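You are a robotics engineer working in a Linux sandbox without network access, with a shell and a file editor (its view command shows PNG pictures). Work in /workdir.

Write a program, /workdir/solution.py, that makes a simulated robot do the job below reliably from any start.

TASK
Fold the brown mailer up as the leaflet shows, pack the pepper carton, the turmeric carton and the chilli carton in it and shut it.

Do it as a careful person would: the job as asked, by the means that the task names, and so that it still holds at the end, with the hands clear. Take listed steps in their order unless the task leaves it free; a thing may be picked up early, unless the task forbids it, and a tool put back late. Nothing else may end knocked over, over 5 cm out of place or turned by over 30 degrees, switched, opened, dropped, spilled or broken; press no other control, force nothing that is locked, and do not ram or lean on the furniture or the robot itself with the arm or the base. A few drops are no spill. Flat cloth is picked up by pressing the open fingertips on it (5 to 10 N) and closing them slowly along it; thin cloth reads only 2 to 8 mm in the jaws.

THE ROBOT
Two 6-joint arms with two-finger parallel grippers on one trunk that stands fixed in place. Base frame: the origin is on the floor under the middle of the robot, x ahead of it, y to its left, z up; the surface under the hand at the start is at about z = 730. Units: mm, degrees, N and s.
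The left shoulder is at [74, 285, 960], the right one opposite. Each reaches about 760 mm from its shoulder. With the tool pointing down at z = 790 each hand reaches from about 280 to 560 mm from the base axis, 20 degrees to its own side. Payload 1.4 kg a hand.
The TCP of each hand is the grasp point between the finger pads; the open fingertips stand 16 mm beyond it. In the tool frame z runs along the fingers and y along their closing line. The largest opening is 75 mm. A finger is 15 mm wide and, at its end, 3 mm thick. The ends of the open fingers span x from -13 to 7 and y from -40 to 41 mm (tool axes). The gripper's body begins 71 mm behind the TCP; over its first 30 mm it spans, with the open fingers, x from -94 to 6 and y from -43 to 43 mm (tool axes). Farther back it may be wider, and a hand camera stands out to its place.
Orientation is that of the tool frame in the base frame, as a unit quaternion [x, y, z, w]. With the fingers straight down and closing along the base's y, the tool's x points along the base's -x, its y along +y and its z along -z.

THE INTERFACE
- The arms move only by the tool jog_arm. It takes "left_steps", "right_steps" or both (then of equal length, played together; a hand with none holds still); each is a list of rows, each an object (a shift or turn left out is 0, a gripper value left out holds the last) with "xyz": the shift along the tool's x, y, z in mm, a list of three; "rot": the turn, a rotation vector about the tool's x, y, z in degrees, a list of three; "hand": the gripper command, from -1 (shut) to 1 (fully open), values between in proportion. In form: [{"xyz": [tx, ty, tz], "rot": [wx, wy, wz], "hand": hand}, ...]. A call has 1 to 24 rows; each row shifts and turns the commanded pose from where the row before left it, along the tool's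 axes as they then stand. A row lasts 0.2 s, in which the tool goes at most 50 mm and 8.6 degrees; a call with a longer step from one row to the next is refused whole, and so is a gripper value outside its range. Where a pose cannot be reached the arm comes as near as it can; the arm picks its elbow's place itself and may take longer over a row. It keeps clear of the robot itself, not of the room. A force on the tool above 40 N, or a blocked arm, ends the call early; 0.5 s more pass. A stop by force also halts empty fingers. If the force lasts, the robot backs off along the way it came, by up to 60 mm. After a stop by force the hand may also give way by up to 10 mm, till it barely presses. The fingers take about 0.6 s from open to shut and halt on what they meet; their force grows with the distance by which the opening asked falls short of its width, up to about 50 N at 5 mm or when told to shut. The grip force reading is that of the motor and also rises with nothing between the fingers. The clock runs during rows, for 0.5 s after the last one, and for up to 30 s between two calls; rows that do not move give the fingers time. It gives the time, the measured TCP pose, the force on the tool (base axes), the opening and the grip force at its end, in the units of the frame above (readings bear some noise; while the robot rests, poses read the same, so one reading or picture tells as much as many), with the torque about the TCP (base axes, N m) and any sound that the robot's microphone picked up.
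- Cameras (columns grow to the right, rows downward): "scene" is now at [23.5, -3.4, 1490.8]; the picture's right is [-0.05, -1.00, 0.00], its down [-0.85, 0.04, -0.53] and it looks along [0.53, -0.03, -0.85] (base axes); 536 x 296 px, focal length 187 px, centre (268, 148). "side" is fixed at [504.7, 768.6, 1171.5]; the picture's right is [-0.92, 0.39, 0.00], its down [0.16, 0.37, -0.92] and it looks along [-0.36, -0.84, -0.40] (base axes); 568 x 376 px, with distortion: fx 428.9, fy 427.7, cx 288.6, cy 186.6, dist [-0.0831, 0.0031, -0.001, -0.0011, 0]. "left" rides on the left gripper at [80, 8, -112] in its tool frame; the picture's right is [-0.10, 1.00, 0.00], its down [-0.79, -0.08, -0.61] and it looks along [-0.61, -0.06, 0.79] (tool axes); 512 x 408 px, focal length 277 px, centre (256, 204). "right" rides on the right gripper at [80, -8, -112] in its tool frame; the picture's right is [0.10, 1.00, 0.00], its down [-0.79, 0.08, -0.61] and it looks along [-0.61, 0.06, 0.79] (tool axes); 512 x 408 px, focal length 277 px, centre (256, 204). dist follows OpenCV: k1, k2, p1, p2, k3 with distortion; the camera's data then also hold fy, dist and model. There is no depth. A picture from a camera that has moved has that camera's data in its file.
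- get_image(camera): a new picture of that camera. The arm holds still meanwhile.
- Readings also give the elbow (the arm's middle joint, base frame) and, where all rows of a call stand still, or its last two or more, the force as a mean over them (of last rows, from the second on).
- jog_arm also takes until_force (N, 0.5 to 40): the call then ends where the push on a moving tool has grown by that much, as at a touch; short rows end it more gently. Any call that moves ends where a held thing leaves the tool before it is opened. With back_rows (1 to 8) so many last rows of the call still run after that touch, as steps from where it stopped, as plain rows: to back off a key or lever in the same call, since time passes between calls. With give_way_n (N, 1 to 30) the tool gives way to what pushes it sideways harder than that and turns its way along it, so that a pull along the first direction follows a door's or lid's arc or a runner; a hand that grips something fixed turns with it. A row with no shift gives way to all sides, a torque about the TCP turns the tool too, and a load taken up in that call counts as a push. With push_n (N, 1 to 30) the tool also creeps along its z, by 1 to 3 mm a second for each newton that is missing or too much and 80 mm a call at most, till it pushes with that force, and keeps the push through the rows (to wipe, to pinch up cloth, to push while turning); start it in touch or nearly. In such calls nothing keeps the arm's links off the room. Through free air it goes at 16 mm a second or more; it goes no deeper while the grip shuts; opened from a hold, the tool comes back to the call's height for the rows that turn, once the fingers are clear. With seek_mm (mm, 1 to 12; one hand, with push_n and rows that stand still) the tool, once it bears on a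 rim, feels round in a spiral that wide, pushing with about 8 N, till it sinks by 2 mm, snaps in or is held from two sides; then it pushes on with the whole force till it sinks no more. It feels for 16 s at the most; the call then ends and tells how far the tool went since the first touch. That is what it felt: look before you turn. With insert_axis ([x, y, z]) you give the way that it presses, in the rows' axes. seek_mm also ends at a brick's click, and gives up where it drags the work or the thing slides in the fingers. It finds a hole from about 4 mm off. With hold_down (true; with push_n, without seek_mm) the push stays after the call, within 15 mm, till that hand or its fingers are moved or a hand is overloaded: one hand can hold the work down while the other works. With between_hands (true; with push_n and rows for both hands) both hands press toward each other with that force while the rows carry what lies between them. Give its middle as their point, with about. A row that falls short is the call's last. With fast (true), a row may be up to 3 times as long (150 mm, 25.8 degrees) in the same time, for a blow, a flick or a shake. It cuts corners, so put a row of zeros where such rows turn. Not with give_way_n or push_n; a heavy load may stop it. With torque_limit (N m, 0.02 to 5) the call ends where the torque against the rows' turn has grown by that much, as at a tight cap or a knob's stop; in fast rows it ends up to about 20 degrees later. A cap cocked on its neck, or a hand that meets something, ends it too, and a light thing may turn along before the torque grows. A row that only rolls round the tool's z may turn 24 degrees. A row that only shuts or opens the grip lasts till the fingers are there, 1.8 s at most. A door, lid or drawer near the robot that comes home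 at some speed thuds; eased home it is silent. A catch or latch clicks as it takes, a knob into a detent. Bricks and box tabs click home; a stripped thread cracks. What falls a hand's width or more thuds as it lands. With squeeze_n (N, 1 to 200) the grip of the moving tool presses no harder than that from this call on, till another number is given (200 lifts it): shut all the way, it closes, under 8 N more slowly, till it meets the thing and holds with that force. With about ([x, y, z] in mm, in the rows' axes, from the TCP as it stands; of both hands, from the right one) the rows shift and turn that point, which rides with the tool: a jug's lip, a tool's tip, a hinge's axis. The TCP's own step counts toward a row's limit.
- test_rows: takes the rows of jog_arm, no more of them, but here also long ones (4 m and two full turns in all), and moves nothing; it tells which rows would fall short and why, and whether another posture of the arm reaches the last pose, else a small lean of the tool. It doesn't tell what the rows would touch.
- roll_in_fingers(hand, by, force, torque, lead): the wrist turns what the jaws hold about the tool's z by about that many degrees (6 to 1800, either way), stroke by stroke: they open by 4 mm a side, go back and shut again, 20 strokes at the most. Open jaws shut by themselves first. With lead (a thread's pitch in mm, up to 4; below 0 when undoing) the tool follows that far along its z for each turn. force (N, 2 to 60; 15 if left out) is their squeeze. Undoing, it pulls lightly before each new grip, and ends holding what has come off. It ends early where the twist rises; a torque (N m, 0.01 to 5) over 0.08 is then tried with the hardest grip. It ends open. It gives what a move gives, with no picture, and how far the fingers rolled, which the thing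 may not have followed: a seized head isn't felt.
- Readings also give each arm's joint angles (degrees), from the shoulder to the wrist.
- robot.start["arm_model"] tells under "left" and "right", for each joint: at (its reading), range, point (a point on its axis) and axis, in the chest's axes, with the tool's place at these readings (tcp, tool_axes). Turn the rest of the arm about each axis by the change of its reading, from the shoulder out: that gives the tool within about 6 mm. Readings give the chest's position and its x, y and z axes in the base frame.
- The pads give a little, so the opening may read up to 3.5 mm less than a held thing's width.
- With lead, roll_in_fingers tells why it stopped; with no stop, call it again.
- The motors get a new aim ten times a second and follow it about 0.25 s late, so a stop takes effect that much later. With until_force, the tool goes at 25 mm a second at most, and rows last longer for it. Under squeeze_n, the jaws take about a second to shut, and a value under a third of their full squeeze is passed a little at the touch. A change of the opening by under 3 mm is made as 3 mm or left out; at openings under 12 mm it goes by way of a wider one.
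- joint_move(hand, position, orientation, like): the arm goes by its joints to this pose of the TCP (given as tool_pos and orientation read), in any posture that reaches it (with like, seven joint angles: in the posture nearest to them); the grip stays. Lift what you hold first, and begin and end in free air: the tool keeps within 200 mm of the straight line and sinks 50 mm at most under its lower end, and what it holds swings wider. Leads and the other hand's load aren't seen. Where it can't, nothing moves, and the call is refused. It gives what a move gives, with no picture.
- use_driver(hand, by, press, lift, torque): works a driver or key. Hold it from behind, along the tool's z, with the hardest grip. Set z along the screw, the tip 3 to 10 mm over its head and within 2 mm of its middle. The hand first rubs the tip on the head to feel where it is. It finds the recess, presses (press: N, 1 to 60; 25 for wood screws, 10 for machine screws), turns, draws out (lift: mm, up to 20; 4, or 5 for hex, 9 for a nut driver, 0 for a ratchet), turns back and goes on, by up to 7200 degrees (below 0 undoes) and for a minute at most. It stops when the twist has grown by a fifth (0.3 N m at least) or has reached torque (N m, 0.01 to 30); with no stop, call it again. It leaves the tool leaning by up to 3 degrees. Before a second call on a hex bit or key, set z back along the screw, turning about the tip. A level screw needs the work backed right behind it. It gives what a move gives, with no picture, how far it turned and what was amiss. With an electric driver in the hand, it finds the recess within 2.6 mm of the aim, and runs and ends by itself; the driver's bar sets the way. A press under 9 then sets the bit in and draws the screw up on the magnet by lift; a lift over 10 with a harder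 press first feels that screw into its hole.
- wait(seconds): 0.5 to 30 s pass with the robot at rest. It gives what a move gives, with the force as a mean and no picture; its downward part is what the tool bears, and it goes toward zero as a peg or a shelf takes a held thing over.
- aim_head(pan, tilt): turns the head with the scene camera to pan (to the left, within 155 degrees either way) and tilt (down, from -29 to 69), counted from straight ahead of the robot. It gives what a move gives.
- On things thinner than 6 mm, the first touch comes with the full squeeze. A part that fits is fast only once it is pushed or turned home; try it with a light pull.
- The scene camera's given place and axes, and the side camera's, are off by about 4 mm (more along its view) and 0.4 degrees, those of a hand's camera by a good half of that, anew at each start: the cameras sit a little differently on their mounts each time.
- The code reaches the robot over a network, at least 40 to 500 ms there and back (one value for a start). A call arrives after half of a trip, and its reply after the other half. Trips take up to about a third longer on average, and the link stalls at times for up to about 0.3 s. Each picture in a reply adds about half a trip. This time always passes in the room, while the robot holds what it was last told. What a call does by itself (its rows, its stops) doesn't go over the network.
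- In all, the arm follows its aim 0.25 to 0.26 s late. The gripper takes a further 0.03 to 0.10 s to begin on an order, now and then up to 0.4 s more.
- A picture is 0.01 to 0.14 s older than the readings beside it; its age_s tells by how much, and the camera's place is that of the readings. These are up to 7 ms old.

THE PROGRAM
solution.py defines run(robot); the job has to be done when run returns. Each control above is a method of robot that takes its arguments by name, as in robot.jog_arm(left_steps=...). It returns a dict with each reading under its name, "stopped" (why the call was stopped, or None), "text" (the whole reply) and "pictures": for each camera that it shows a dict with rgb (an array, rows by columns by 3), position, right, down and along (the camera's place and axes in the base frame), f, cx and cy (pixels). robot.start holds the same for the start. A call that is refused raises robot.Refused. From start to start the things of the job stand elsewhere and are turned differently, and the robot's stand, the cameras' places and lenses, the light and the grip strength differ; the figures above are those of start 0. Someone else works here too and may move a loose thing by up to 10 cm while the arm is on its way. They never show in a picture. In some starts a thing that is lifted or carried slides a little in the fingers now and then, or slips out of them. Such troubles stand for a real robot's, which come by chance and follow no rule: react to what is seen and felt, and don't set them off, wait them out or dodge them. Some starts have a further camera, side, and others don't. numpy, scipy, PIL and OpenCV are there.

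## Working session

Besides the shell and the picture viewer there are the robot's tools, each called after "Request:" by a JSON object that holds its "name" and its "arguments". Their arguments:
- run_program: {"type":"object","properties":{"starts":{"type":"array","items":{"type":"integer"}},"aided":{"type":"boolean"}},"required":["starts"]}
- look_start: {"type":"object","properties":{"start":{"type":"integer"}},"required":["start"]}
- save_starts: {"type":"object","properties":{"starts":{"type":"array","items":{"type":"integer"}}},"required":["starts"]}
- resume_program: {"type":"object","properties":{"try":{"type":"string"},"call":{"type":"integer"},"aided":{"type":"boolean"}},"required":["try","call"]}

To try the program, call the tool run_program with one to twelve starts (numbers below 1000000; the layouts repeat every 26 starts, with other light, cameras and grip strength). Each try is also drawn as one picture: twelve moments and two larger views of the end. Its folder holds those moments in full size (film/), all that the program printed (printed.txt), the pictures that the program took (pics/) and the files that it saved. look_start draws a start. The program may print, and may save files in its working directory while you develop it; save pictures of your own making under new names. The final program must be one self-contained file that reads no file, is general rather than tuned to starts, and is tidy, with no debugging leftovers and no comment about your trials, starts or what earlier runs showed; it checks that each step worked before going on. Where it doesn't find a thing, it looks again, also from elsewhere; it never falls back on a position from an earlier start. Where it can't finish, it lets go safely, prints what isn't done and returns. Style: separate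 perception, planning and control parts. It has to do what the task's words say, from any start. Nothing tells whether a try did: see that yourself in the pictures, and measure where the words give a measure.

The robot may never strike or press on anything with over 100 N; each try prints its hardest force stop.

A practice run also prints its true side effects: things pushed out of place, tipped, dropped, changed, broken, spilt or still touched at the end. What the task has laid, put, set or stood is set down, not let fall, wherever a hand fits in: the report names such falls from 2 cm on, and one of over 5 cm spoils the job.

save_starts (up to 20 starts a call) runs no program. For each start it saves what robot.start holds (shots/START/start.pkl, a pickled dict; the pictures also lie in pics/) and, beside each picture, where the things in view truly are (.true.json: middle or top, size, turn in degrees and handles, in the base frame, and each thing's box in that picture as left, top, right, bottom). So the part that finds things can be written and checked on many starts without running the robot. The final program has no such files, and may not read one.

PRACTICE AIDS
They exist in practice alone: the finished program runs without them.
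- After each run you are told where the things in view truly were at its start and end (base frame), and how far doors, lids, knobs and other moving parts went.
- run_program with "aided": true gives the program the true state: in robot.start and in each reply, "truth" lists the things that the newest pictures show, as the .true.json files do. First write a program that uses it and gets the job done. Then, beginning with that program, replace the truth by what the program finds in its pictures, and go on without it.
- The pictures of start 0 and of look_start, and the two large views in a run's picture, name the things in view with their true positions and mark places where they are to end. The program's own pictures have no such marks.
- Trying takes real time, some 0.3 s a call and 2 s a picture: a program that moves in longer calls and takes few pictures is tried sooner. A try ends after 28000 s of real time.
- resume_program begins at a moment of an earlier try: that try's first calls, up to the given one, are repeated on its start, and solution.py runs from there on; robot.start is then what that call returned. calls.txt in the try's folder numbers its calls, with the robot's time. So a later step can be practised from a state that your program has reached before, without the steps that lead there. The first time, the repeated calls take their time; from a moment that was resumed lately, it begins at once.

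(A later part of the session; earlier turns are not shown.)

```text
truly, at the end (base frame, mm): brown mailer middle [387.0, 4.0, 741.0], turned -92.0 degrees; pepper carton middle [399.0, 46.0, 750.0], turned 83.0 degrees; brown mailer inside top [391.0, 4.0, 742.0], turned -92.0 degrees; turmeric carton middle [398.0, 6.0, 750.0], turned -97.0 degrees; chilli carton middle [397.0, -35.0, 750.0], turned -97.0 degrees; brown mailer right wall top middle [384.0, -80.0, 793.0], turned to 90.0 degrees (shut 90.0, open 0.0); brown mailer left wall top middle [389.0, 88.0, 793.0], turned to 90.7 degrees (shut 90.0, open 0.0); brown mailer right lid wing middle [383.0, -69.0, 776.0], turned to 103.3 degrees (shut 90.0, open 0.0); brown mailer right front ear middle [357.0, -79.0, 766.0], turned to 89.4 degrees (shut 90.0, open 0.0); brown mailer left lid wing middle [387.0, 81.0, 776.0], turned to 92.8 degrees (shut 90.0, open 0.0); brown mailer left front ear middle [362.0, 88.0, 766.0], turned to 89.4 degrees (shut 90.0, open 0.0); brown mailer right inner wall middle [384.0, -77.0, 768.0], turned to 89.2 degrees (shut 90.0, open 0.0); brown mailer right outer wall middle [384.0, -82.0, 767.0], turned to 89.5 degrees (shut 90.0, open 0.0); brown mailer left outer wall middle [389.0, 90.0, 767.0], turned to 89.5 degrees (shut 90.0, open 0.0); brown mailer left inner wall middle [389.0, 85.0, 768.0], turned to 88.5 degrees (shut 90.0, open 0.0); brown mailer lid middle [386.0, 4.0, 795.0], turned to 86.6 degrees (shut 90.0, open 0.0)
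truly, parts that move: brown mailer left back ear turns from 90 (shut) to 0 (open) degrees: 0 at the start, -41.2 to 170.9 on the way, 89.4 at the end; brown mailer left lid wing turns from 90 (shut) to 0 (open) degrees: 0 at the start, -6.9 to 172 on the way, 92.8 at the end; brown mailer right front ear turns from 90 (shut) to 0 (open) degrees: -0 at the start, -18.4 to 172 on the way, 89.4 at the end; brown mailer left wall top turns from 90 (shut) to 0 (open) degrees: -0 at the start, -0.7 to 100.5 on the way, 90.7 at the end; brown mailer left inner wall turns from 90 (shut) to 0 (open) degrees: -0 at the start, -0 to 108.3 on the way, 88.5 at the end; brown mailer left outer wall turns from 90 (shut) to 0 (open) degrees: 0 at the start, -0.1 to 90.5 on the way, 89.5 at the end; brown mailer front wall turns from 90 (shut) to 0 (open) degrees: 0 at the start, 0 to 147.5 on the way, 89.1 at the end; brown mailer right outer wall turns from 90 (shut) to 0 (open) degrees: 0 at the start, 0 to 90.5 on the way, 89.5 at the end
#0 0s looking for the blank
#11 14s folding the front wall up
#72 105s folding the front wall up
#111 163s lifting the lid
#130 201s folding the back wall up
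#140 229s folding the ears in
#155 259s folding the ears in
#162 273s folding the ears in
#178 303s folding the ears in
#185 316s rolling the side walls in
#209 365s rolling the side walls in
#232 406s packing the pepper carton
#258 449s packing the turmeric carton
#275 481s packing the chilli carton
#292 514s pushing the cartons together
#302 530s shutting the lid
{'bearL': 89, 'wingL': 93, 'fearR': 89, 'topL': 91, 'innerL': 88, 'outerL': 90, 'front': 89, 'outerR': 90, 'back': 92, 'topR': 90, 'lid': 87, 'bearR': 89, 'wingR': 103, 'innerR': 89, 'fearL': 89, 'tuck': 93}
ALL DONE 630.0

start 95: the program ran to its end; ended at 635 s after 319 calls; force stops 0; side effects: none; picture: runs/054_start95/film.png
truly, at the start (base frame, mm): brown mailer middle [348.0, -14.0, 741.0], turned -45.0 degrees; pepper carton middle [234.0, 255.0, 748.0], turned 75.0 degrees; brown mailer inside top [351.0, -11.0, 742.0], turned -45.0 degrees; turmeric carton middle [630.0, -144.0, 748.0], turned 52.0 degrees; chilli carton middle [526.0, -233.0, 748.0], turned 124.0 degrees; brown mailer front wall middle [298.0, -65.0, 741.0], turned to 0.0 degrees (shut 90.0, open 0.0); brown mailer right front ear middle [372.0, -136.0, 741.0], turned to -0.0 degrees (shut 90.0, open 0.0); brown mailer right outer wall middle [428.0, -92.0, 741.0], turned to 0.0 degrees (shut 90.0, open 0.0); brown mailer right wall top middle [448.0, -112.0, 741.0], turned to -0.0 degrees (shut 90.0, open 0.0); brown mailer left front ear middle [225.0, 9.0, 741.0], turned to -0.0 degrees (shut 90.0, open 0.0); brown mailer left back ear middle [324.0, 109.0, 741.0], turned to 0.0 degrees (shut 90.0, open 0.0); brown mailer right inner wall middle [467.0, -132.0, 741.0], turned to -0.0 degrees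 (shut 90.0, open 0.0); brown mailer left lid wing middle [381.0, 156.0, 741.0], turned to 0.0 degrees (shut 90.0, open 0.0); brown mailer left wall top middle [248.0, 85.0, 741.0], turned to -0.0 degrees (shut 90.0, open 0.0); brown mailer left outer wall middle [268.0, 65.0, 741.0], turned to 0.0 degrees (shut 90.0, open 0.0); brown mailer left inner wall middle [229.0, 105.0, 741.0], turned to -0.0 degrees (shut 90.0, open 0.0)
truly, at the end (base frame, mm): brown mailer middle [383.0, -32.0, 741.0], turned -93.0 degrees; pepper carton middle [397.0, 13.0, 750.0], turned 85.0 degrees; brown mailer inside top [387.0, -32.0, 742.0], turned -93.0 degrees; turmeric carton middle [393.0, -28.0, 750.0], turned 85.0 degrees; chilli carton middle [391.0, -68.0, 750.0], turned 85.0 degrees; brown mailer right wall top middle [379.0, -116.0, 793.0], turned to 90.9 degrees (shut 90.0, open 0.0); brown mailer left wall top middle [387.0, 52.0, 793.0], turned to 92.6 degrees (shut 90.0, open 0.0); brown mailer right lid wing middle [378.0, -105.0, 775.0], turned to 103.3 degrees (shut 90.0, open 0.0); brown mailer right front ear middle [352.0, -114.0, 766.0], turned to 89.4 degrees (shut 90.0, open 0.0); brown mailer left front ear middle [361.0, 53.0, 766.0], turned to 89.4 degrees (shut 90.0, open 0.0); brown mailer left lid wing middle [386.0, 44.0, 775.0], turned to 93.9 degrees (shut 90.0, open 0.0); brown mailer right inner wall middle [379.0, -113.0, 768.0], turned to 88.3 degrees (shut 90.0, open 0.0); brown mailer right outer wall middle [378.0, -118.0, 767.0], turned to 89.5 degrees (shut 90.0, open 0.0); brown mailer left outer wall middle [388.0, 54.0, 767.0], turned to 89.5 degrees (shut 90.0, open 0.0); brown mailer left inner wall middle [387.0, 49.0, 768.0],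 turned to 86.6 degrees (shut 90.0, open 0.0); brown mailer lid middle [383.0, -32.0, 794.0], turned to 87.4 degrees (shut 90.0, open 0.0)
truly, parts that move: brown mailer front wall turns from 90 (shut) to 0 (open) degrees: 0 at the start, 0 to 146.5 on the way, 89 at the end; brown mailer right front ear turns from 90 (shut) to 0 (open) degrees: -0 at the start, -15.5 to 172 on the way, 89.4 at the end; brown mailer right outer wall turns from 90 (shut) to 0 (open) degrees: 0 at the start, 0 to 90.5 on the way, 89.5 at the end; brown mailer right wall top turns from 90 (shut) to 0 (open) degrees: -0 at the start, -0 to 100.4 on the way, 90.9 at the end; brown mailer left front ear turns from 90 (shut) to 0 (open) degrees: -0 at the start, -15.5 to 172 on the way, 89.4 at the end; brown mailer left back ear turns from 90 (shut) to 0 (open) degrees: 0 at the start, -38.6 to 172 on the way, 89.4 at the end; brown mailer right inner wall turns from 90 (shut) to 0 (open) degrees: -0 at the start, -0 to 109.1 on the way, 88.3 at the end; brown mailer left lid wing turns from 90 (shut) to 0 (open) degrees: 0 at the start, -16.9 to 172 on the way, 93.9 at the end
#0 0s looking for the blank
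#11 15s folding the front wall up
#75 125s lifting the lid
#94 168s folding the back wall up
#104 198s folding the ears in
#119 231s folding the ears in
#126 246s folding the ears in
#142 280s folding the ears in
#149 294s rolling the side walls in
#173 346s rolling the side walls in
#196 392s packing the pepper carton
#234 459s packing the turmeric carton
#251 495s packing the chilli carton
#268 527s pushing the cartons together
#278 544s shutting the lid
{'front': 89, 'fearR': 89, 'outerR': 90, 'topR': 91, 'fearL': 89, 'bearL': 89, 'innerR': 88, 'wingL': 94, 'topL': 93, 'outerL': 90, 'innerL': 87, 'back': 92, 'lid': 87, 'bearR': 89, 'wingR': 103, 'tuck': 92}
ALL DONE 632.0

start 97: the program ran to its end; ended at 429 s after 269 calls; force stops 0; side effects: none; picture: runs/054_start97/film.png
truly, at the start (base frame, mm): brown mailer middle [401.0, -66.0, 741.0], turned -45.0 degrees; pepper carton middle [339.0, 158.0, 748.0], turned 103.0 degrees; brown mailer inside top [404.0, -63.0, 742.0], turned -45.0 degrees; turmeric carton middle [580.0, -308.0, 748.0], turned 59.0 degrees; chilli carton middle [676.0, -245.0, 748.0], turned -128.0 degrees; brown mailer left inner wall middle [282.0, 53.0, 741.0], turned to -0.0 degrees (shut 90.0, open 0.0); brown mailer left wall top middle [302.0, 33.0, 741.0], turned to -0.0 degrees (shut 90.0, open 0.0); brown mailer left outer wall middle [322.0, 13.0, 741.0], turned to 0.0 degrees (shut 90.0, open 0.0); brown mailer left front ear middle [278.0, -43.0, 741.0], turned to -0.0 degrees (shut 90.0, open 0.0); brown mailer left back ear middle [378.0, 57.0, 741.0], turned to 0.0 degrees (shut 90.0, open 0.0); brown mailer front wall middle [350.0, -116.0, 741.0], turned to 0.0 degrees (shut 90.0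, open 0.0); brown mailer left lid wing middle [434.0, 104.0, 741.0], turned to 0.0 degrees (shut 90.0, open 0.0); brown mailer back wall middle [452.0, -15.0, 741.0], turned to -0.0 degrees (shut 90.0, open 0.0); sample parcel work board middle [449.0, -18.0, 735.0], turned -45.0 degrees; brown mailer right front ear middle [424.0, -188.0, 741.0], turned to -0.0 degrees (shut 90.0, open 0.0); brown mailer lid middle [502.0, 35.0, 741.0], turned to -0.0 degrees (shut 90.0, open 0.0)
truly, at the end (base frame, mm): brown mailer middle [383.0, -23.0, 741.0], turned -86.0 degrees; pepper carton middle [368.0, 345.0, 745.0], turned 111.0 degrees; brown mailer inside top [387.0, -23.0, 742.0], turned -86.0 degrees; turmeric carton middle [580.0, -308.0, 748.0], turned 59.0 degrees; chilli carton middle [676.0, -245.0, 748.0], turned -128.0 degrees; brown mailer left lid wing middle [425.0, 76.0, 839.0], turned to -0.9 degrees (shut 90.0, open 0.0); brown mailer right lid wing middle [433.0, -116.0, 839.0], turned to 12.5 degrees (shut 90.0, open 0.0); brown mailer left wall top middle [378.0, 61.0, 793.0], turned to 92.4 degrees (shut 90.0, open 0.0); brown mailer right wall top middle [388.0, -107.0, 793.0], turned to 85.3 degrees (shut 90.0, open 0.0); brown mailer tuck flap middle [434.0, -20.0, 906.0], turned to 0.1 degrees (shut 90.0, open 0.0); brown mailer right front ear middle [362.0, -108.0, 765.0], turned to 89.4 degrees (shut 90.0, open 0.0); brown mailer left front ear middle [351.0, 59.0, 765.0], turned to 89.4 degrees (shut 90.0, open 0.0); brown mailer lid middle [431.0, -20.0, 838.0], turned to -1.3 degrees (shut 90.0, open 0.0); brown mailer right inner wall middle [388.0, -104.0, 768.0], turned to 93.9 degrees (shut 90.0, open 0.0); brown mailer left outer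 wall middle [377.0, 63.0, 767.0], turned to 89.5 degrees (shut 90.0, open 0.0); brown mailer left inner wall middle [378.0, 58.0, 768.0], turned to 86.8 degrees (shut 90.0, open 0.0)
truly, parts that move: brown mailer left inner wall turns from 90 (shut) to 0 (open) degrees: -0 at the start, -0 to 106.6 on the way, 86.8 at the end; brown mailer left wall top turns from 90 (shut) to 0 (open) degrees: -0 at the start, -0.9 to 101.3 on the way, 92.4 at the end; brown mailer left outer wall turns from 90 (shut) to 0 (open) degrees: 0 at the start, -0.1 to 90.5 on the way, 89.5 at the end; brown mailer left front ear turns from 90 (shut) to 0 (open) degrees: -0 at the start, -9.7 to 172 on the way, 89.4 at the end; brown mailer left back ear turns from 90 (shut) to 0 (open) degrees: 0 at the start, -39.6 to 172 on the way, 89.4 at the end; brown mailer front wall turns from 90 (shut) to 0 (open) degrees: 0 at the start, 0 to 148 on the way, 89.3 at the end; brown mailer left lid wing turns from 90 (shut) to 0 (open) degrees: 0 at the start, -8.9 to 0 on the way, -0.9 at the end; brown mailer back wall turns from 90 (shut) to 0 (open) degrees: -0 at the start, -0 to 155.9 on the way, 89.3 at the end
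#0 0s looking for the blank
#11 15s folding the front wall up
#66 100s lifting the lid
#86 139s folding the back wall up
#96 167s folding the ears in
#111 198s folding the ears in
#118 211s folding the ears in
#134 240s folding the ears in
#141 252s rolling the side walls in
#165 300s rolling the side walls in
#188 340s packing the pepper carton
While packing the pepper carton: stopped in row 5 (left hand): the held thing left the tool; the commanded pose is now the measured one.
#212 373s packing the pepper carton
While packing the pepper carton: the pepper carton is not found.
#226 387s packing the pepper carton
While packing the pepper carton: the pepper carton is not found.
#240 401s packing the pepper carton
While packing the pepper carton: the pepper carton is not found.
#254 414s packing the pepper carton
While packing the pepper carton: the pepper carton is not found.
{'innerL': 87, 'topL': 92, 'outerL': 90, 'fearL': 89, 'bearL': 89, 'front': 89, 'wingL': -1, 'back': 89, 'fearR': 89, 'lid': -1, 'innerR': 94, 'topR': 85, 'outerR': 90, 'bearR': 89, 'wingR': 12, 'tuck': 0}
CRASH ensure:1847 < ensure:2433 < work:1867 < EXPERIMENT:2462 < run:2452 Failure('packing the pepper carton')

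start 99: the program ran to its end; ended at 582 s after 319 calls; force stops 0; side effects: none; picture: runs/054_start99/film.png
truly, at the start (base frame, mm): brown mailer middle [409.0, -74.0, 741.0], turned -45.0 degrees; pepper carton middle [229.0, 222.0, 748.0], turned 46.0 degrees; brown mailer inside top [411.0, -71.0, 742.0], turned -45.0 degrees; turmeric carton middle [668.0, -263.0, 748.0], turned -64.0 degrees; chilli carton middle [479.0, -267.0, 748.0], turned 117.0 degrees; brown mailer left inner wall middle [290.0, 45.0, 741.0], turned to -0.0 degrees (shut 90.0, open 0.0); brown mailer left wall top middle [309.0, 25.0, 741.0], turned to -0.0 degrees (shut 90.0, open 0.0); brown mailer left back ear middle [385.0, 49.0, 741.0], turned to 0.0 degrees (shut 90.0, open 0.0); brown mailer left outer wall middle [329.0, 5.0, 741.0], turned to 0.0 degrees (shut 90.0, open 0.0); brown mailer front wall middle [358.0, -125.0, 741.0], turned to 0.0 degrees (shut 90.0, open 0.0); brown mailer right front ear middle [432.0, -196.0, 741.0], turned to -0.0 degrees (shut 90.0, open 0.0); brown mailer left lid wing middle [442.0, 96.0, 741.0], turned to 0.0 degrees (shut 90.0, open 0.0); brown mailer left front ear middle [286.0, -51.0, 741.0], turned to -0.0 degrees (shut 90.0, open 0.0); brown mailer right outer wall middle [488.0, -153.0, 741.0], turned to 0.0 degrees (shut 90.0, open 0.0); brown mailer back wall middle [460.0, -23.0, 741.0], turned to -0.0 degrees (shut 90.0, open 0.0); brown mailer right wall top middle [508.0, -173.0, 741.0], turned to -0.0 degrees (shut 90.0, open 0.0)
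truly, at the end (base frame, mm): brown mailer middle [380.0, -29.0, 741.0], turned -93.0 degrees; pepper carton middle [392.0, 14.0, 750.0], turned 85.0 degrees; brown mailer inside top [384.0, -29.0, 742.0], turned -93.0 degrees; turmeric carton middle [378.0, -25.0, 750.0], turned -96.0 degrees; chilli carton middle [382.0, -67.0, 750.0], turned 85.0 degrees; brown mailer right wall top middle [376.0, -113.0, 793.0], turned to 90.2 degrees (shut 90.0, open 0.0); brown mailer left wall top middle [385.0, 54.0, 793.0], turned to 91.3 degrees (shut 90.0, open 0.0); brown mailer right lid wing middle [375.0, -102.0, 775.0], turned to 103.3 degrees (shut 90.0, open 0.0); brown mailer right front ear middle [349.0, -111.0, 766.0], turned to 89.4 degrees (shut 90.0, open 0.0); brown mailer left front ear middle [358.0, 56.0, 766.0], turned to 89.4 degrees (shut 90.0, open 0.0); brown mailer left lid wing middle [383.0, 48.0, 774.0], turned to 91.9 degrees (shut 90.0, open 0.0); brown mailer right inner wall middle [376.0, -110.0, 768.0], turned to 89.0 degrees (shut 90.0, open 0.0); brown mailer right outer wall middle [376.0, -115.0, 767.0], turned to 89.5 degrees (shut 90.0, open 0.0); brown mailer lid middle [380.0, -29.0, 793.0], turned to 88.4 degrees (shut 90.0, open 0.0); brown mailer left outer wall middle [385.0, 57.0, 767.0], turned to 89.5 degrees (shut 90.0, open 0.0); brown mailer left inner wall middle [385.0, 52.0, 768.0], turned to 87.9 degrees (shut 90.0, open 0.0)
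truly, parts that move: brown mailer left inner wall turns from 90 (shut) to 0 (open) degrees: -0 at the start, -0 to 109.7 on the way, 87.9 at the end; brown mailer left wall top turns from 90 (shut) to 0 (open) degrees: -0 at the start, -0.9 to 100.6 on the way, 91.3 at the end; brown mailer left back ear turns from 90 (shut) to 0 (open) degrees: 0 at the start, -43.4 to 172 on the way, 89.4 at the end; brown mailer left outer wall turns from 90 (shut) to 0 (open) degrees: 0 at the start, -0.1 to 90.5 on the way, 89.5 at the end; brown mailer front wall turns from 90 (shut) to 0 (open) degrees: 0 at the start, 0 to 146.4 on the way, 89 at the end; brown mailer right front ear turns from 90 (shut) to 0 (open) degrees: -0 at the start, -15.3 to 172 on the way, 89.4 at the end; brown mailer left lid wing turns from 90 (shut) to 0 (open) degrees: 0 at the start, -6.8 to 172 on the way, 91.9 at the end; brown mailer left front ear turns from 90 (shut) to 0 (open) degrees: -0 at the start, -4.5 to 172 on the way, 89.4 at the end
#0 0s looking for the blank
#11 14s folding the front wall up
#65 102s lifting the lid
#84 143s folding the back wall up
#94 171s folding the ears in
#109 202s folding the ears in
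#116 215s folding the ears in
#132 245s folding the ears in
#139 258s rolling the side walls in
#163 306s rolling the side walls in
#186 348s packing the pepper carton
#221 403s packing the turmeric carton
#238 436s packing the chilli carton
#255 465s pushing the cartons together
#265 480s shutting the lid
{'innerL': 88, 'topL': 91, 'bearL': 89, 'outerL': 90, 'front': 89, 'fearR': 89, 'wingL': 92, 'fearL': 89, 'outerR': 90, 'back': 92, 'topR': 90, 'innerR': 89, 'lid': 88, 'bearR': 89, 'wingR': 103, 'tuck': 91}
ALL DONE 579.4

start 103: the program ran to its end; ended at 705 s after 387 calls; force stops 0; side effects: none; picture: runs/054_start103/film.png
truly, at the start (base frame, mm): brown mailer middle [401.0, 5.0, 741.0], turned -45.0 degrees; pepper carton middle [210.0, 288.0, 748.0], turned -141.0 degrees; brown mailer inside top [404.0, 8.0, 742.0], turned -45.0 degrees; turmeric carton middle [602.0, -139.0, 748.0], turned 123.0 degrees; chilli carton middle [713.0, -145.0, 748.0], turned 73.0 degrees; brown mailer front wall middle [350.0, -46.0, 741.0], turned to 0.0 degrees (shut 90.0, open 0.0); brown mailer right front ear middle [424.0, -118.0, 741.0], turned to -0.0 degrees (shut 90.0, open 0.0); brown mailer left front ear middle [278.0, 28.0, 741.0], turned to -0.0 degrees (shut 90.0, open 0.0); brown mailer right outer wall middle [480.0, -74.0, 741.0], turned to 0.0 degrees (shut 90.0, open 0.0); brown mailer left inner wall middle [282.0, 124.0, 741.0], turned to -0.0 degrees (shut 90.0, open 0.0); brown mailer left wall top middle [302.0, 104.0, 741.0], turned to -0.0 degrees (shut 90.0, open 0.0); brown mailer right wall top middle [500.0, -94.0, 741.0], turned to -0.0 degrees (shut 90.0, open 0.0); brown mailer left outer wall middle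 [322.0, 84.0, 741.0], turned to 0.0 degrees (shut 90.0, open 0.0); brown mailer right inner wall middle [520.0, -114.0, 741.0], turned to -0.0 degrees (shut 90.0, open 0.0); brown mailer left back ear middle [378.0, 127.0, 741.0], turned to 0.0 degrees (shut 90.0, open 0.0); brown mailer back wall middle [452.0, 56.0, 741.0], turned to -0.0 degrees (shut 90.0, open 0.0)
truly, at the end (base frame, mm): brown mailer middle [389.0, -7.0, 741.0], turned -92.0 degrees; pepper carton middle [404.0, 30.0, 750.0], turned -94.0 degrees; brown mailer inside top [393.0, -7.0, 742.0], turned -92.0 degrees; turmeric carton middle [399.0, -10.0, 750.0], turned 86.0 degrees; chilli carton middle [393.0, -49.0, 750.0], turned 86.0 degrees; brown mailer right wall top middle [386.0, -91.0, 793.0], turned to 88.9 degrees (shut 90.0, open 0.0); brown mailer left wall top middle [393.0, 77.0, 793.0], turned to 90.3 degrees (shut 90.0, open 0.0); brown mailer right lid wing middle [385.0, -80.0, 776.0], turned to 103.3 degrees (shut 90.0, open 0.0); brown mailer right front ear middle [359.0, -90.0, 766.0], turned to 89.4 degrees (shut 90.0, open 0.0); brown mailer left lid wing middle [391.0, 69.0, 775.0], turned to 93.0 degrees (shut 90.0, open 0.0); brown mailer left front ear middle [366.0, 77.0, 766.0], turned to 89.4 degrees (shut 90.0, open 0.0); brown mailer right inner wall middle [386.0, -88.0, 768.0], turned to 90.3 degrees (shut 90.0, open 0.0); brown mailer right outer wall middle [386.0, -93.0, 767.0], turned to 89.5 degrees (shut 90.0, open 0.0); brown mailer lid middle [389.0, -7.0, 794.0], turned to 87.2 degrees (shut 90.0, open 0.0); brown mailer left inner wall middle [393.0, 74.0, 768.0], turned to 88.9 degrees (shut 90.0, open 0.0); brown mailer left outer wall middle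 [393.0, 79.0, 767.0], turned to 89.5 degrees (shut 90.0, open 0.0)
truly, parts that move: brown mailer front wall turns from 90 (shut) to 0 (open) degrees: 0 at the start, 0 to 146.2 on the way, 89 at the end; brown mailer right front ear turns from 90 (shut) to 0 (open) degrees: -0 at the start, -14.9 to 172 on the way, 89.4 at the end; brown mailer left front ear turns from 90 (shut) to 0 (open) degrees: -0 at the start, -4.2 to 172 on the way, 89.4 at the end; brown mailer right outer wall turns from 90 (shut) to 0 (open) degrees: 0 at the start, -0.1 to 90.5 on the way, 89.5 at the end; brown mailer left inner wall turns from 90 (shut) to 0 (open) degrees: -0 at the start, -0 to 110 on the way, 88.9 at the end; brown mailer left wall top turns from 90 (shut) to 0 (open) degrees: -0 at the start, -0.8 to 100.5 on the way, 90.3 at the end; brown mailer right wall top turns from 90 (shut) to 0 (open) degrees: -0 at the start, -0 to 100.8 on the way, 88.9 at the end; brown mailer left outer wall turns from 90 (shut) to 0 (open) degrees: 0 at the start, -0.1 to 90.5 on the way, 89.5 at the end
#0 0s looking for the blank
#11 15s folding the front wall up
#71 110s lifting the lid
#91 151s folding the back wall up
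#101 179s folding the ears in
#116 211s folding the ears in
#123 225s folding the ears in
#139 256s folding the ears in
#146 270s rolling the side walls in
#171 319s rolling the side walls in
#194 363s packing the pepper carton
#275 494s packing the turmeric carton
#292 527s packing the chilli carton
#323 584s pushing the cartons together
#333 600s shutting the lid
{'front': 89, 'fearR': 89, 'fearL': 89, 'outerR': 90, 'innerL': 89, 'topL': 90, 'topR': 89, 'outerL': 90, 'innerR': 90, 'bearL': 89, 'back': 92, 'wingL': 93, 'lid': 87, 'bearR': 89, 'wingR': 103, 'tuck': 92}
ALL DONE 702.0
```

```bash
cd /workdir; sed -n '/== lifting the lid/,$p' runs/054_start82/trace.txt | cut -c1-230 | head -70
```

```text
#75 131s == lifting the lid
#76 136s pinch_wall/reach M391,-3,-86
#77 139s lift_lid/pinch_wall M391,-7,-86 front=90 |l [ 39 -46  37] F[ 2 -3  1] w1
#78 140s lift_lid/pinch_wall M387,-1,-90 tilt1 |l [ 49 -46  37] F[-4  1  3] w1
#79 142s go_to_view/reach M387,-1,-90 tilt1
#81 144s go_to_view/reach M387,-1,-90 tilt1
#82 144s look24 rr 0.79 0.2s dM[ 1.1 -6.  -0. ] fearL=-5:+6 fearR=-5:+7
#83 147s lift_lid/reach M387,0,-90 tilt1
#84 149s action2/lift_lid M388,4,-89 tilt10 topL=2 outerL=7 bearL=4 |r [101 149   4] F[ 1  1 -1] w0 |l [ 52 -44  46] F[-1 -0  4] w1
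#85 152s action2/lift_lid M389,5,-89 tilt4 outerL=1 front=75 wingR=2 |l [ 45 -45  78] F[ 0  0 -3] w30
#86 158s press/reach M388,7,-89 tilt4 bearL=1
#87 159s lift_lid/press M388,8,-89 back=5 wingR=10 |l [ 71 -11  -4] F[ 7 -1 17] w0
#88 159s look25 r 0.85 0.1s dM[ 4.1 -5.8  0.4] fearL=-6:+7
#90 168s action2/lift_lid M397,8,-81 back=0 wingR=44 |r [151 136  40] F[-0  5 -2] w0
#91 170s withdraw/shift M395,10,-82 |l [ 93 -11  38] F[-1  3 -2] w0
#92 174s go_to_view/reach M395,10,-82
#94 174s look26 rl 0.82 1.1s dM[ 2.  -5.6 -0.4] fearL=-6:+5 back?=0:-0 fearR=-5:+6 lid?=2:-2 wingR?=44:-0
#94 174s == lifting the lid
#95 180s pinch_wall/reach M395,10,-82
#96 182s lift_lid/pinch_wall M395,8,-82 front=89 |l [ 40 -46  37] F[ 2 -3  1] w1
#97 184s lift_lid/pinch_wall M388,4,-89 |l [ 42 -48  37] F[ 1 -1 -0] w1
#98 186s go_to_view/reach M389,4,-89
#100 188s go_to_view/reach M389,4,-89
#101 188s look27 rr 0.79 0.1s dM[ 1.1 -7.3 -0.7] fearL=-6:+5 fearR=-5:+6
#102 191s lift_lid/reach M389,4,-89
#103 193s action2/lift_lid M389,6,-90 tilt10 outerL=7 |r [101 150   4] F[ 1  5 -2] w0 |l [ 48 -44  46] F[-3  2  2] w1
#104 196s action2/lift_lid M389,5,-90 outerL=1 front=75 |l [ 41 -45  79] F[-0 -1 -1] w30
#105 201s press/reach M389,5,-90
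#106 203s lift_lid/press M389,5,-90 |l [ 72 -11  -4] F[ 6 -0 15] w0
#107 203s look28 r 0.72 0.8s dM[ 4.8 -5.2 -0.3] fearL=-6:+5 wingR=44:-33
#109 212s action2/lift_lid M394,5,-86 wingR=51 |r [151 133  37] F[ 1  6 -3] w0
#110 214s withdraw/shift M392,7,-86 |l [101 -14  38] F[-1  1 -3] w0
#111 218s go_to_view/reach M392,7,-86
#113 218s look29 rl 0.83 1.0s dM[ 2.7 -4.8 -0.8] back?=0:-0 fearR=-5:+5 lid?=0:-0 wingR?=51:+0
#113 218s == lifting the lid
#114 223s pinch_wall/reach M392,7,-86
#115 226s lift_lid/pinch_wall M393,4,-87 front=90 |l [ 40 -46  38] F[ 2 -3  1] w1
#116 227s lift_lid/pinch_wall M392,3,-89 |l [ 40 -46  37] F[-2  3  3] w1
#117 229s go_to_view/reach M392,3,-89
#119 231s go_to_view/reach M391,3,-89
#120 231s look30 rr 0.80 0.3s dM[ 1.3 -6.5 -0.5]
#121 235s lift_lid/reach M391,3,-89
#122 237s action2/lift_lid M389,6,-90 tilt9 outerL=7 |r [101 150   5] F[ 0  5 -1] w0 |l [ 50 -46  46] F[-2  1  1] w1
#123 239s action2/lift_lid M389,5,-90 outerL=1 front=75 |l [ 42 -48  78] F[-0 -0 -2] w30
#124 245s press/reach M389,5,-90
#125 247s lift_lid/press M389,4,-90 |l [ 71 -12  -4] F[ 7 -2 17] w0
#126 247s look31 r 0.74 0.9s dM[ 5.1 -4.7 -0.1] wingR=51:-37
#128 256s action2/lift_lid M391,3,-88 wingR=58 |r [152 132  34] F[-0  4 -3] w0
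#129 258s withdraw/shift M390,6,-88 |l [102 -12  37] F[-1  1 -1] w0
#130 262s go_to_view/reach M390,6,-88
#132 262s look32 rl 0.79 2.1s dM[ 2.4 -3.9 -0.9] fearL=-6:-1 front=75:+1 back?=0:-0 fearR=-5:-1 lid?=0:+0 bearR=0:+2 wingR?=58:-0
```

```bash
cd /workdir; sed -n '/== lifting the lid/,/== folding the back/p' runs/054_start90/trace.txt | cut -c1-230 | head -60; echo; sed -n '/== lifting the lid/,/== folding the back/p' runs/054_start79/trace.txt | cut -c1-230
```

```text
#72 112s == lifting the lid
#73 116s pinch_wall/reach M384,3,-88
#74 118s lift_lid/pinch_wall M383,2,-89 tilt1 front=89 |l [ 40 -46  38] F[ 2 -3  1] w1
#75 119s lift_lid/pinch_wall M387,5,-90 tilt1 |l [ 45 -42  38] F[-0 -1  1] w1
#76 121s go_to_view/reach M387,5,-90 tilt1
#78 123s go_to_view/reach M387,5,-90 tilt1
#79 123s look22 rr 0.84 0.2s dM[-1.  -4.6  0.2]
#80 125s lift_lid/reach M388,5,-90 tilt1
#81 127s action2/lift_lid M387,9,-90 tilt9 topL=6 outerL=3 |r [ 98 149   7] F[-0 -5  1] w0 |l [ 48 -45  48] F[-2  0  7] w1
#82 129s action2/lift_lid M387,11,-89 tilt6 topL=1 front=74 wingR=2 |l [ 40 -46  80] F[-0  1 -2] w30
#83 135s press/reach M387,13,-89 tilt5
#84 136s lift_lid/press M387,13,-88 outerL=1 back=6 lid=2 wingR=12 |l [ 70 -12  -3] F[ 7 -0 15] w0
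#85 136s look23 r 0.89 0.1s dM[ 1.6 -3.1  0.4]
#87 145s action2/lift_lid M398,14,-79 back=0 wingR=41 |r [151 135  40] F[ 0  6 -0] w0
#88 146s withdraw/shift M396,16,-79 |l [ 94 -11  37] F[-1  1 -2] w0
#89 152s go_to_view/reach M396,16,-79
#91 152s look24 rl 0.58 REJECTED 2.8s
#91 152s look25 rl 0.58 FAR REJECTED 6.1s
#92 163s go_to_view/reach M396,16,-79
#94 163s look26 rl 0.81 0.9s dM[-1.1 -3.8 -0.1] back?=0:-0 lid?=2:-2 wingR?=41:+0
#94 163s == lifting the lid
#95 166s pinch_wall/reach M396,16,-79
#96 169s lift_lid/pinch_wall M397,15,-80 front=90 |l [ 40 -45  36] F[ 2 -2  1] w1
#97 170s lift_lid/pinch_wall M389,6,-90 |l [ 40 -48  37] F[-0  0  0] w1
#98 172s go_to_view/reach M389,6,-90
#100 174s go_to_view/reach M389,6,-90
#101 174s look27 rr 0.84 0.2s dM[-1.  -5.5  0.3]
#102 176s lift_lid/reach M389,6,-90
#103 178s action2/lift_lid M387,8,-90 tilt9 topL=6 outerL=3 lid=0 |r [ 99 150   6] F[-0  2 -0] w0 |l [ 47 -46  47] F[-3  2  6] w1
#104 180s action2/lift_lid M388,5,-90 topL=1 outerL=1 front=74 |l [ 38 -47  78] F[-2  2 -2] w30
#105 186s press/reach M388,5,-90
#106 188s lift_lid/press M388,4,-91 |l [ 70 -12  -4] F[ 5 -3 14] w0
#107 188s look28 r 0.76 0.8s dM[ 0.9 -1.3  0.8] wingR=41:-31
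#109 196s action2/lift_lid M385,1,-92 back=51 lid=3 |r [151 132  36] F[ 0 -2 -0] w0
#110 197s withdraw/shift M384,4,-92 |l [104 -18  35] F[-0  1 -2] w0
#111 202s go_to_view/reach M384,4,-92
#113 202s look29 rl 0.52 REJECTED 3.0s
#113 202s look30 rl 0.52 FAR REJECTED 6.5s
#114 213s go_to_view/reach M384,4,-92
#116 213s look31 rl 0.85 0.9s dM[-0.4 -3.5  0.5] back?=50:-0 lid?=3:-1 wingR=41:-3
#116 213s == folding the back wall up

#73 122s == lifting the lid
#74 126s pinch_wall/reach M388,2,-86
#75 129s lift_lid/pinch_wall M390,-1,-87 front=89 |l [ 40 -45  38] F[ 2 -3  1] w1
#76 130s lift_lid/pinch_wall M385,-2,-90 |l [ 41 -50  38] F[ 2 -2 -0] w1
#77 132s go_to_view/reach M385,-2,-90
#79 134s go_to_view/reach M385,-2,-90
#80 134s look23 rr 0.83 0.2s dM[-6.5  0.   0.1] fearR=-3:+5
#81 137s lift_lid/reach M385,-2,-90
#82 139s action2/lift_lid M382,-1,-90 tilt9 outerL=7 |r [100 149   5] F[ 1 -1 -0] w0 |l [ 49 -48  46] F[-3  3  0] w1
#83 141s action2/lift_lid M382,2,-89 tilt4 front=74 outerL=1 wingR=2 |l [ 41 -50  80] F[ 0  1 -3] w30
#84 147s press/reach M381,4,-88 tilt3
#85 149s lift_lid/press M381,4,-88 back=4 wingR=8 |l [ 72 -12  -4] F[ 8 -1 17] w0
#86 149s look24 r 0.84 0.0s dM[-4.5  0.6  0.2] fearL=-4:+4
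#88 157s action2/lift_lid M375,-1,-91 back=46 lid=5 wingR=22 |r [149 137  42] F[-0 -7  1] w0
#89 158s withdraw/shift M374,2,-91 |l [95 -6 37] F[-1  2 -2] w0
#90 162s go_to_view/reach M374,2,-91
#92 162s look25 rl 0.83 1.1s dM[-6.   1.4 -0.1] fearR=-3:+5 back?=46:+1 lid?=5:-6 wingR=22:-1
#92 162s == folding the back wall up
```

```bash
cd /workdir; for d in runs/047_* runs/053_* runs/054_*; do echo "$d: $(sed -n '/== lifting the lid/,/== folding the back/p' $d/trace.txt | grep -E 'action2/lift_lid|lift_lid/press' | head -4 | sed -E 's/^#[0-9]+ [0-9]+s [a-z0-9_\/]+ //; s/ w[0-9]+//g; s/\|l.*//; s/(topL|outerL|bearL|front|fearL|fearR)=-?[0-9]+ ?//g' | tr '\n' ';' | sed 's/  */ /g' | cut -c6-230)"; done
```

```text
runs/047_start28: 4,-90 tilt9 |r [100 149 4] F[ 1 7 -1] ;M392,5,-89 tilt4 wingR=2 ;M392,8,-88 back=4 wingR=10 ;M386,4,-91 back=47 lid=4 wingR=23 |r [149 137 42] F[-1 -6 1];
runs/047_start29: 15,-90 tilt10 |r [100 148 7] F[ 1 -1 -1] ;M388,18,-89 tilt5 wingR=2 ;M388,20,-88 back=6 wingR=11 ;M383,16,-90 back=48 lid=4 wingR=23 |r [149 136 40] F[-1 6 -2];
runs/047_start31: 47,-90 tilt10 |r [100 151 7] F[ 1 -8 3] ;M398,49,-89 tilt5 wingR=2 ;M398,50,-88 back=6 lid=2 wingR=11 ;M392,46,-91 back=47 wingR=22 |r [150 135 40] F[-1 -5 1];
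runs/047_start32: 53,-90 tilt9 |r [101 150 7] F[ 2 -5 2] ;M393,56,-89 tilt5 wingR=2 ;M393,58,-88 back=5 lid=2 wingR=10 ;M384,54,-92 back=46 wingR=22 |r [151 138 37] F[ 0 8 -2];
runs/047_start33: -25,-90 tilt10 |r [100 148 5] F[-1 5 -2] ;M375,-23,-89 tilt4 wingR=3 ;M374,-21,-88 back=5 lid=2 wingR=11 ;M370,-25,-90 back=49 lid=4 wingR=22 |r [148 138 41] F[-2 -7 2];
runs/047_start36: -25,-91 tilt10 |r [100 148 3] F[ 1 4 -2] ;M377,-24,-90 tilt3 wingR=3 ;M377,-23,-89 back=5 wingR=11 ;M372,-27,-91 back=49 wingR=22 lid=4 |r [151 137 43] F[1 2 1];
runs/047_start39: -26,-90 tilt10 |r [102 151 4] F[ 1 4 -1] ;M375,-25,-90 tilt4 wingR=3 ;M375,-22,-90 back=5 wingR=10 ;M371,-26,-91 back=50 lid=4 wingR=22 |r [150 137 43] F[ 1 4 -0];
runs/047_start40: -21,-89 tilt10 |r [101 148 5] F[ 0 4 -2] ;M371,-20,-89 tilt4 wingR=3 ;M371,-18,-88 back=5 wingR=11 ;M366,-21,-90 back=47 lid=4 wingR=22 |r [150 134 40] F[-1 -7 2];
runs/047_start41: -30,-91 tilt10 |r [100 150 4] F[ 1 5 -3] ;M383,-30,-90 tilt4 wingR=2 ;M383,-29,-90 back=5 wingR=10 ;M379,-32,-91 back=50 lid=4 wingR=23 |r [151 136 39] F[-2 -8 1];
runs/047_start44: -4,-90 tilt8 |r [101 147 5] F[-0 -5 1] ;M386,2,-90 tilt4 wingR=2 ;M386,4,-89 back=5 wingR=9 ;M380,0,-92 back=48 lid=4 wingR=23 |r [152 133 40] F[ 1 3 -1];
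runs/047_start46: 39,-90 tilt10 |r [101 150 6] F[-1 1 1] ;M397,43,-88 tilt5 wingR=2 ;M397,45,-87 back=5 wingR=10 ;M388,41,-92 back=48 lid=3 wingR=22 |r [150 137 40] F[-0 -5 2];
runs/047_start48: 52,-90 tilt8 |r [100 149 6] F[ 1 -6 1] ;M394,57,-88 tilt5 wingR=2 ;M394,59,-87 back=5 lid=2 wingR=10 ;M387,54,-91 back=46 wingR=23 |r [150 137 40] F[-1 -6 2];
runs/053_start54: 5,-90 tilt10 |r [101 149 7] F[ 0 -4 2] ;M385,5,-89 tilt5 wingR=2 ;M385,7,-89 back=6 lid=2 wingR=11 ;M380,4,-91 back=49 lid=4 wingR=23 |r [150 136 41] F[-1 -8 2];
runs/053_start57: 50,-90 tilt9 |r [101 149 9] F[ 1 -6 2] ;M396,52,-89 tilt6 wingR=2 ;M396,53,-88 back=6 lid=2 wingR=12 ;M391,49,-91 back=49 wingR=23 |r [152 134 39] F[-0 -2 -1];
runs/053_start58: 47,-90 tilt9 |r [101 149 7] F[-0 -5 2] ;M396,51,-89 tilt5 wingR=2 ;M395,52,-88 back=5 lid=2 wingR=10 ;M387,47,-92 back=48 wingR=23 |r [152 136 40] F[-0 -5 1];
runs/053_start59: -29,-90 tilt10 |r [100 148 5] F[ 1 5 -2] ;M381,-27,-89 tilt5 wingR=2 ;M381,-25,-88 back=5 wingR=11 ;M376,-30,-90 back=48 lid=4 wingR=23 |r [148 137 41] F[-0 -1 0];
runs/053_start60: 54,-90 tilt9 |r [100 150 7] F[ 1 -6 1] ;M392,56,-89 tilt5 wingR=2 ;M392,58,-88 back=6 lid=2 wingR=10 ;M384,54,-92 back=47 wingR=22 |r [149 137 41] F[-1 -7 1];
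runs/053_start62: -20,-90 tilt10 |r [101 149 5] F[ 1 2 -1] ;M370,-18,-90 tilt4 wingR=2 ;M370,-16,-89 back=5 wingR=10 ;M364,-20,-92 back=47 wingR=22 lid=4 |r [150 135 40] F[ 2 6 -2];
runs/053_start65: -24,-90 tilt10 |r [101 148 3] F[ 1 6 -2] ;M371,-20,-90 tilt3 wingR=3 ;M371,-18,-90 back=4 wingR=9 ;M367,-21,-91 back=49 lid=4 wingR=22 |r [150 138 40] F[ 1 3 -0];
runs/053_start66: -25,-90 tilt11 |r [100 148 4] F[-0 -3 0] ;M371,-22,-90 tilt4 wingR=3 ;M371,-22,-89 back=4 lid=2 wingR=10 ;M367,-26,-90 back=49 lid=4 wingR=23 |r [150 135 39] F[ 0 6 -1];
runs/053_start70: 6,-90 tilt9 |r [ 99 148 4] F[ 0 6 -1] ;M387,7,-90 tilt4 wingR=2 ;M386,9,-89 back=5 wingR=9 ;M380,6,-92 back=48 lid=4 wingR=23 |r [150 137 39] F[-2 -7 1];
runs/053_start72: 43,-90 tilt8 |r [100 150 9] F[ 1 -5 2] ;M394,48,-89 tilt5 wingR=2 ;M394,49,-88 back=6 lid=2 wingR=11 ;M386,45,-92 back=48 wingR=22 |r [151 137 42] F[ 0 -6 1];
runs/053_start74: 44,-90 tilt8 |r [101 150 8] F[-0 -1 0] ;M399,48,-89 tilt5 wingR=2 ;M398,50,-88 back=5 lid=2 wingR=10 ;M392,47,-91 back=46 wingR=22 |r [150 137 42] F[-0 -5 1];
runs/053_start76: 2,-90 tilt10 |r [100 149 6] F[ 0 5 -2] ;M383,4,-90 tilt5 wingR=2 ;M383,5,-89 back=6 lid=2 wingR=11 ;M378,2,-91 back=49 lid=4 wingR=23 |r [150 136 40] F[ 0 6 -2];
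runs/054_start103: -3,-90 tilt9 |r [100 148 3] F[ 0 -2 -0] ;M385,1,-88 tilt3 wingR=2 ;M385,3,-88 back=4 wingR=9 ;M379,-1,-91 back=47 lid=4 wingR=22 |r [150 135 39] F[-1 -5 1];
runs/054_start79: -1,-90 tilt9 |r [100 149 5] F[ 1 -1 -0] ;M382,2,-89 tilt4 wingR=2 ;M381,4,-88 back=4 wingR=8 ;M375,-1,-91 back=46 lid=5 wingR=22 |r [149 137 42] F[-0 -7 1];
runs/054_start81: 7,-90 tilt8 |r [ 99 149 5] F[ 0 -1 -1] ;M395,10,-89 tilt5 wingR=2 ;M395,12,-89 back=5 lid=2 wingR=11 ;M389,8,-91 back=47 lid=4 wingR=22 |r [151 137 40] F[-1 -6 2];
runs/054_start82: 4,-89 tilt10 |r [101 149 4] F[ 1 1 -1] ;M389,5,-89 tilt4 wingR=2 ;M388,8,-89 back=5 wingR=10 ;M397,8,-81 back=0 wingR=44 |r [151 136 40] F[-0 5 -2];
runs/054_start87: 45,-90 tilt10 |r [100 149 8] F[ 1 -8 2] ;M400,49,-88 tilt5 wingR=2 ;M400,50,-88 back=6 lid=2 wingR=10 ;M392,46,-92 back=46 wingR=22 |r [150 134 40] F[-1 -0 -0];
runs/054_start89: -4,-91 tilt10 |r [101 148 5] F[ 2 4 -1] ;M391,-1,-90 tilt5 wingR=2 ;M391,0,-89 back=6 lid=2 wingR=11 ;M386,-4,-92 back=49 wingR=23 |r [150 136 41] F[-1 -3 1];
runs/054_start90: 9,-90 tilt9 |r [ 98 149 7] F[-0 -5 1] ;M387,11,-89 tilt6 wingR=2 ;M387,13,-88 back=6 lid=2 wingR=12 ;M398,14,-79 back=0 wingR=41 |r [151 135 40] F[ 0 6 -0];
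runs/054_start93: -23,-90 tilt10 |r [101 148 5] F[ 1 4 -1] ;M372,-21,-90 tilt5 wingR=3 ;M371,-19,-89 back=5 wingR=11 ;M368,-23,-90 back=49 lid=4 wingR=23 |r [149 136 42] F[-1 -6 1];
runs/054_start94: 5,-90 tilt10 |r [101 149 6] F[ 1 5 -2] ;M383,5,-90 tilt4 wingR=2 ;M383,7,-89 back=5 wingR=10 ;M379,3,-91 back=48 lid=4 wingR=22 |r [151 137 41] F[-1 -7 2];
runs/054_start95: -29,-89 tilt10 |r [100 150 6] F[ 0 5 -2] ;M377,-28,-89 tilt4 wingR=2 ;M377,-26,-88 back=5 wingR=10 ;M375,-31,-89 wingL=-4 back=50 lid=4 wingR=23 |r [148 137 42] F[-1 -5 1];
runs/054_start97: -28,-90 tilt11 |r [101 149 6] F[ 1 4 -1] ;M377,-26,-89 tilt5 wingR=2 ;M377,-24,-89 back=5 wingR=11 ;M373,-28,-90 back=47 lid=4 wingR=23 |r [150 136 41] F[-0 -7 1];
runs/054_start99: -27,-90 tilt10 |r [101 150 3] F[ 0 5 -2] ;M378,-24,-90 tilt3 wingR=2 ;M377,-22,-89 back=4 wingR=8 ;M372,-25,-91 back=46 lid=4 wingR=23 |r [150 137 41] F[ 0 2 -1];
```

```bash
cd /workdir; ls runs/054_start82 runs/054_start82/film | head -40; sed -n 84,92p runs/054_start82/calls.txt | cut -c1-200; cat /tmp/q.py
```

```text
runs/054_start82:
calls.txt
cp_000.pkl
cp_011.pkl
cp_075.pkl
cp_094.pkl
cp_113.pkl
film
film.png
log.pkl
pics
printed.txt
solution.py
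trace.txt

runs/054_start82/film:
00_0s.png
01_25s.png
02_46s.png
03_60s.png
04_76s.png
05_96s.png
06_121s.png
07_147s.png
08_180s.png
09_201s.png
10_239s.png
11_266s.png
84 149.4 s jog_arm
85 151.8 s jog_arm
86 157.7 s jog_arm
87 159.3 s jog_arm
88 159.6 s get_image
89 164.1 s jog_arm
90 168.1 s jog_arm
91 169.5 s jog_arm
92 174.3 s jog_arm
import pickle,sys,numpy as np
np.set_printoptions(suppress=True,precision=1,linewidth=200)
run=sys.argv[1]; L=pickle.load(open(f'/workdir/runs/{run}/log.pkl','rb'))
for n in map(int,sys.argv[2:]):
    c=L['log'][n-1-L['before']]; r=c['reply']
    print('#',n,c['call'],{k:(len(v) if isinstance(v,list) else v) for k,v in c['args'].items()})
    for k,v in c['args'].items():
        if isinstance(v,list):
            for row in v[:8]: print('   ',k[:1],np.array(row.get('xyz',0)),np.array(row.get('rot',0)),row.get('hand'))
    print({k:v for k,v in r.items() if k not in('truth','shot') and not k.startswith('chest')})
```

```bash
cd /workdir; grep -n "cartons\|pull_carton" runs/054_start97/trace.txt | head -20 | cut -c1-200;  sed -n '/== packing the pepper/,$p' runs/054_start97/trace.txt | cut -c1-200 | head -50; ls runs/054_start97/pics | tail -40 | tr '\n' ' '
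```

```text
12:#11 15s cartons pepper ~2 at[339. 158.] d[-3. -3. -1.] turmeric ~1 at[ 580. -308.] d[-5.6 -3.7 -0.5] chilli ~2 at[ 676. -245.] d[-6.1 -3.1 -1. ]
15:#12 22s pull_carton/reach M401,-66,-45
16:#13 22s cartons pepper ~1 at[339. 158.] d[-3.4 -3.5  0.5]
17:#14 23s pull_carton/reach M401,-66,-45
18:#15 25s clear_way/pull_carton M401,-66,-45 |l [175  95   6] F[0 0 1] w28
19:#16 26s clear_way/pull_carton M401,-66,-45 |l [201 112   4] F[-1  0 -1] w28
20:#17 29s clear_way/pull_carton M401,-66,-45 |l [307 186   4] F[-2  2 -1] w28
21:#18 31s clear_way/pull_carton M401,-66,-45 |l [302 183  63] F[-0 -1 -2] w60
22:#19 31s cartons pepper ~1 at[315. 309.] d[-4.1 -4.6  0.5]
185:#190 347s pull_carton/reach M383,-23,-86
186:#191 347s cartons pepper ~1 at[315. 308.] d[-5.2 -3.8 -1. ]
187:#192 348s pull_carton/reach M383,-23,-86
188:#193 350s take_carton/pull_carton M383,-23,-86 |l [370 -85   6] F[ 1 -0  2] w28
189:#194 351s take_carton/pull_carton M383,-23,-86 |l [360 -74   7] F[ 1 -1  0] w28
190:#195 353s take_carton/pull_carton M383,-23,-86 |l [318 -31   7] F[ 2 -2  2] w28
191:#196 354s take_carton/pull_carton M383,-23,-86 |l [318 -33  63] F[ 1 -0 -1] w60
192:#197 354s cartons pepper ~2 at[365. 279.] d[-5.7 -4.8  0.5]
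195:#200 358s cartons pepper ~1 at[365. 279.] d[-14.3  -8.8  -0.2]
208:#213 373s cartons
210:#218 378s cartons
#188 340s == packing the pepper carton
#189 344s take_carton/reach M383,-23,-86
#190 347s pull_carton/reach M383,-23,-86
#191 347s cartons pepper ~1 at[315. 308.] d[-5.2 -3.8 -1. ]
#192 348s pull_carton/reach M383,-23,-86
#193 350s take_carton/pull_carton M383,-23,-86 |l [370 -85   6] F[ 1 -0  2] w28
#194 351s take_carton/pull_carton M383,-23,-86 |l [360 -74   7] F[ 1 -1  0] w28
#195 353s take_carton/pull_carton M383,-23,-86 |l [318 -31   7] F[ 2 -2  2] w28
#196 354s take_carton/pull_carton M383,-23,-86 |l [318 -33  63] F[ 1 -0 -1] w60
#197 354s cartons pepper ~2 at[365. 279.] d[-5.7 -4.8  0.5]
#198 355s take_carton/reach M383,-23,-86
#199 358s take_carton/reach M383,-23,-86
#200 358s cartons pepper ~1 at[365. 279.] d[-14.3  -8.8  -0.2]
#201 360s take_carton/reach M383,-23,-86
#202 363s pack/take_carton M383,-23,-86 |l [299 -17   3] F[ 0 -0  1] w36
#203 364s action2/pack M383,-23,-86 |l [298 -15  75] F[ 2 -1 -3] w36
#204 366s pack/reach M383,-23,-86
#204 366s TROUBLE stopped in row 5 (left hand): the held thing left the tool; the commanded pose is now the measured one
#205 367s clear_hands/shift M383,-23,-86 |r [211 -43 196] F[-0 -0 -2] w75
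#206 369s clear_hands/shift M383,-23,-86 |l [341   6 197] F[-1  1 -2] w31
#207 371s go_to_view/reach M383,-23,-86
#209 371s look36 rl 0.90 0.2s dM[ 3.7 -3.6 -0.5] innerL=87:+5 topL=92:-6
#210 373s go_to_view/reach M383,-23,-86
#212 373s look37 rl 0.88 0.2s dM[ 3.4 -3.8 -0.4] innerL=87:+5 topL=92:-7 tuck=0:+5
#212 373s == packing the pepper carton
#213 373s cartons
#214 377s survey/reach M383,-23,-86
#218 378s cartons
#218 378s TROUBLE the pepper carton is not found
#219 381s withdraw/shift M383,-23,-86 |r [ 403 -130  270] F[-1 -1 -2] w75
#220 382s withdraw/shift M383,-23,-86 |l [468 -77 268] F[-1 -0 -2] w75
#221 385s go_to_view/reach M383,-23,-86
#223 385s look38 rl 0.89 0.2s dM[ 3.3 -3.7 -0.2] innerL=87:+5 topL=92:-7 tuck=0:+4
#224 387s go_to_view/reach M383,-23,-86
#226 387s look39 rl 0.90 0.1s dM[ 3.3 -4.1 -0.4] innerL=87:+5 topL=92:-7 tuck=0:+5
#226 387s == packing the pepper carton
#227 387s cartons
#228 391s survey/reach M383,-23,-86
#232 392s cartons
#232 392s TROUBLE the pepper carton is not found
#233 395s withdraw/shift M383,-23,-86 |r [ 402 -130  269] F[-3 -1 -2] w75
#234 396s withdraw/shift M383,-23,-86 |l [468 -75 267] F[-1 -3 -2] w75
#235 399s go_to_view/reach M383,-23,-86
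#237 399s look40 rl 0.90 0.2s dM[ 3.2 -3.7 -0.4] innerL=87:+5 topL=92:-7 tuck=0:+5
#238 401s go_to_view/reach M383,-23,-86
#240 401s look41 rl 0.89 0.2s dM[ 3.  -3.9 -0.3] innerL=87:+5 topL=92:-7 tuck=0:+6
#240 401s == packing the pepper carton
#241 401s cartons
#242 405s survey/reach M383,-23,-86
#246 406s cartons
273_left.json 273_left.png 275_right.json 275_right.png 276_left.json 276_left.png 277_right.json 277_right.png 280_scene.json 280_scene.png 281_right.json 281_right.png 282_left.json 282_left.png 286_right.json 286_right.png 287_left.json 287_left.png 289_right.json 289_right.png 290_left.json 290_left.png 291_right.json 291_right.png 294_scene.json 294_scene.png 295_right.json 295_right.png 296_left.json 296_left.png 300_right.json 300_right.png 301_left.json 301_left.png 303_right.json 303_right.png 304_left.json 304_left.png 305_scene.json 305_scene.png 
```

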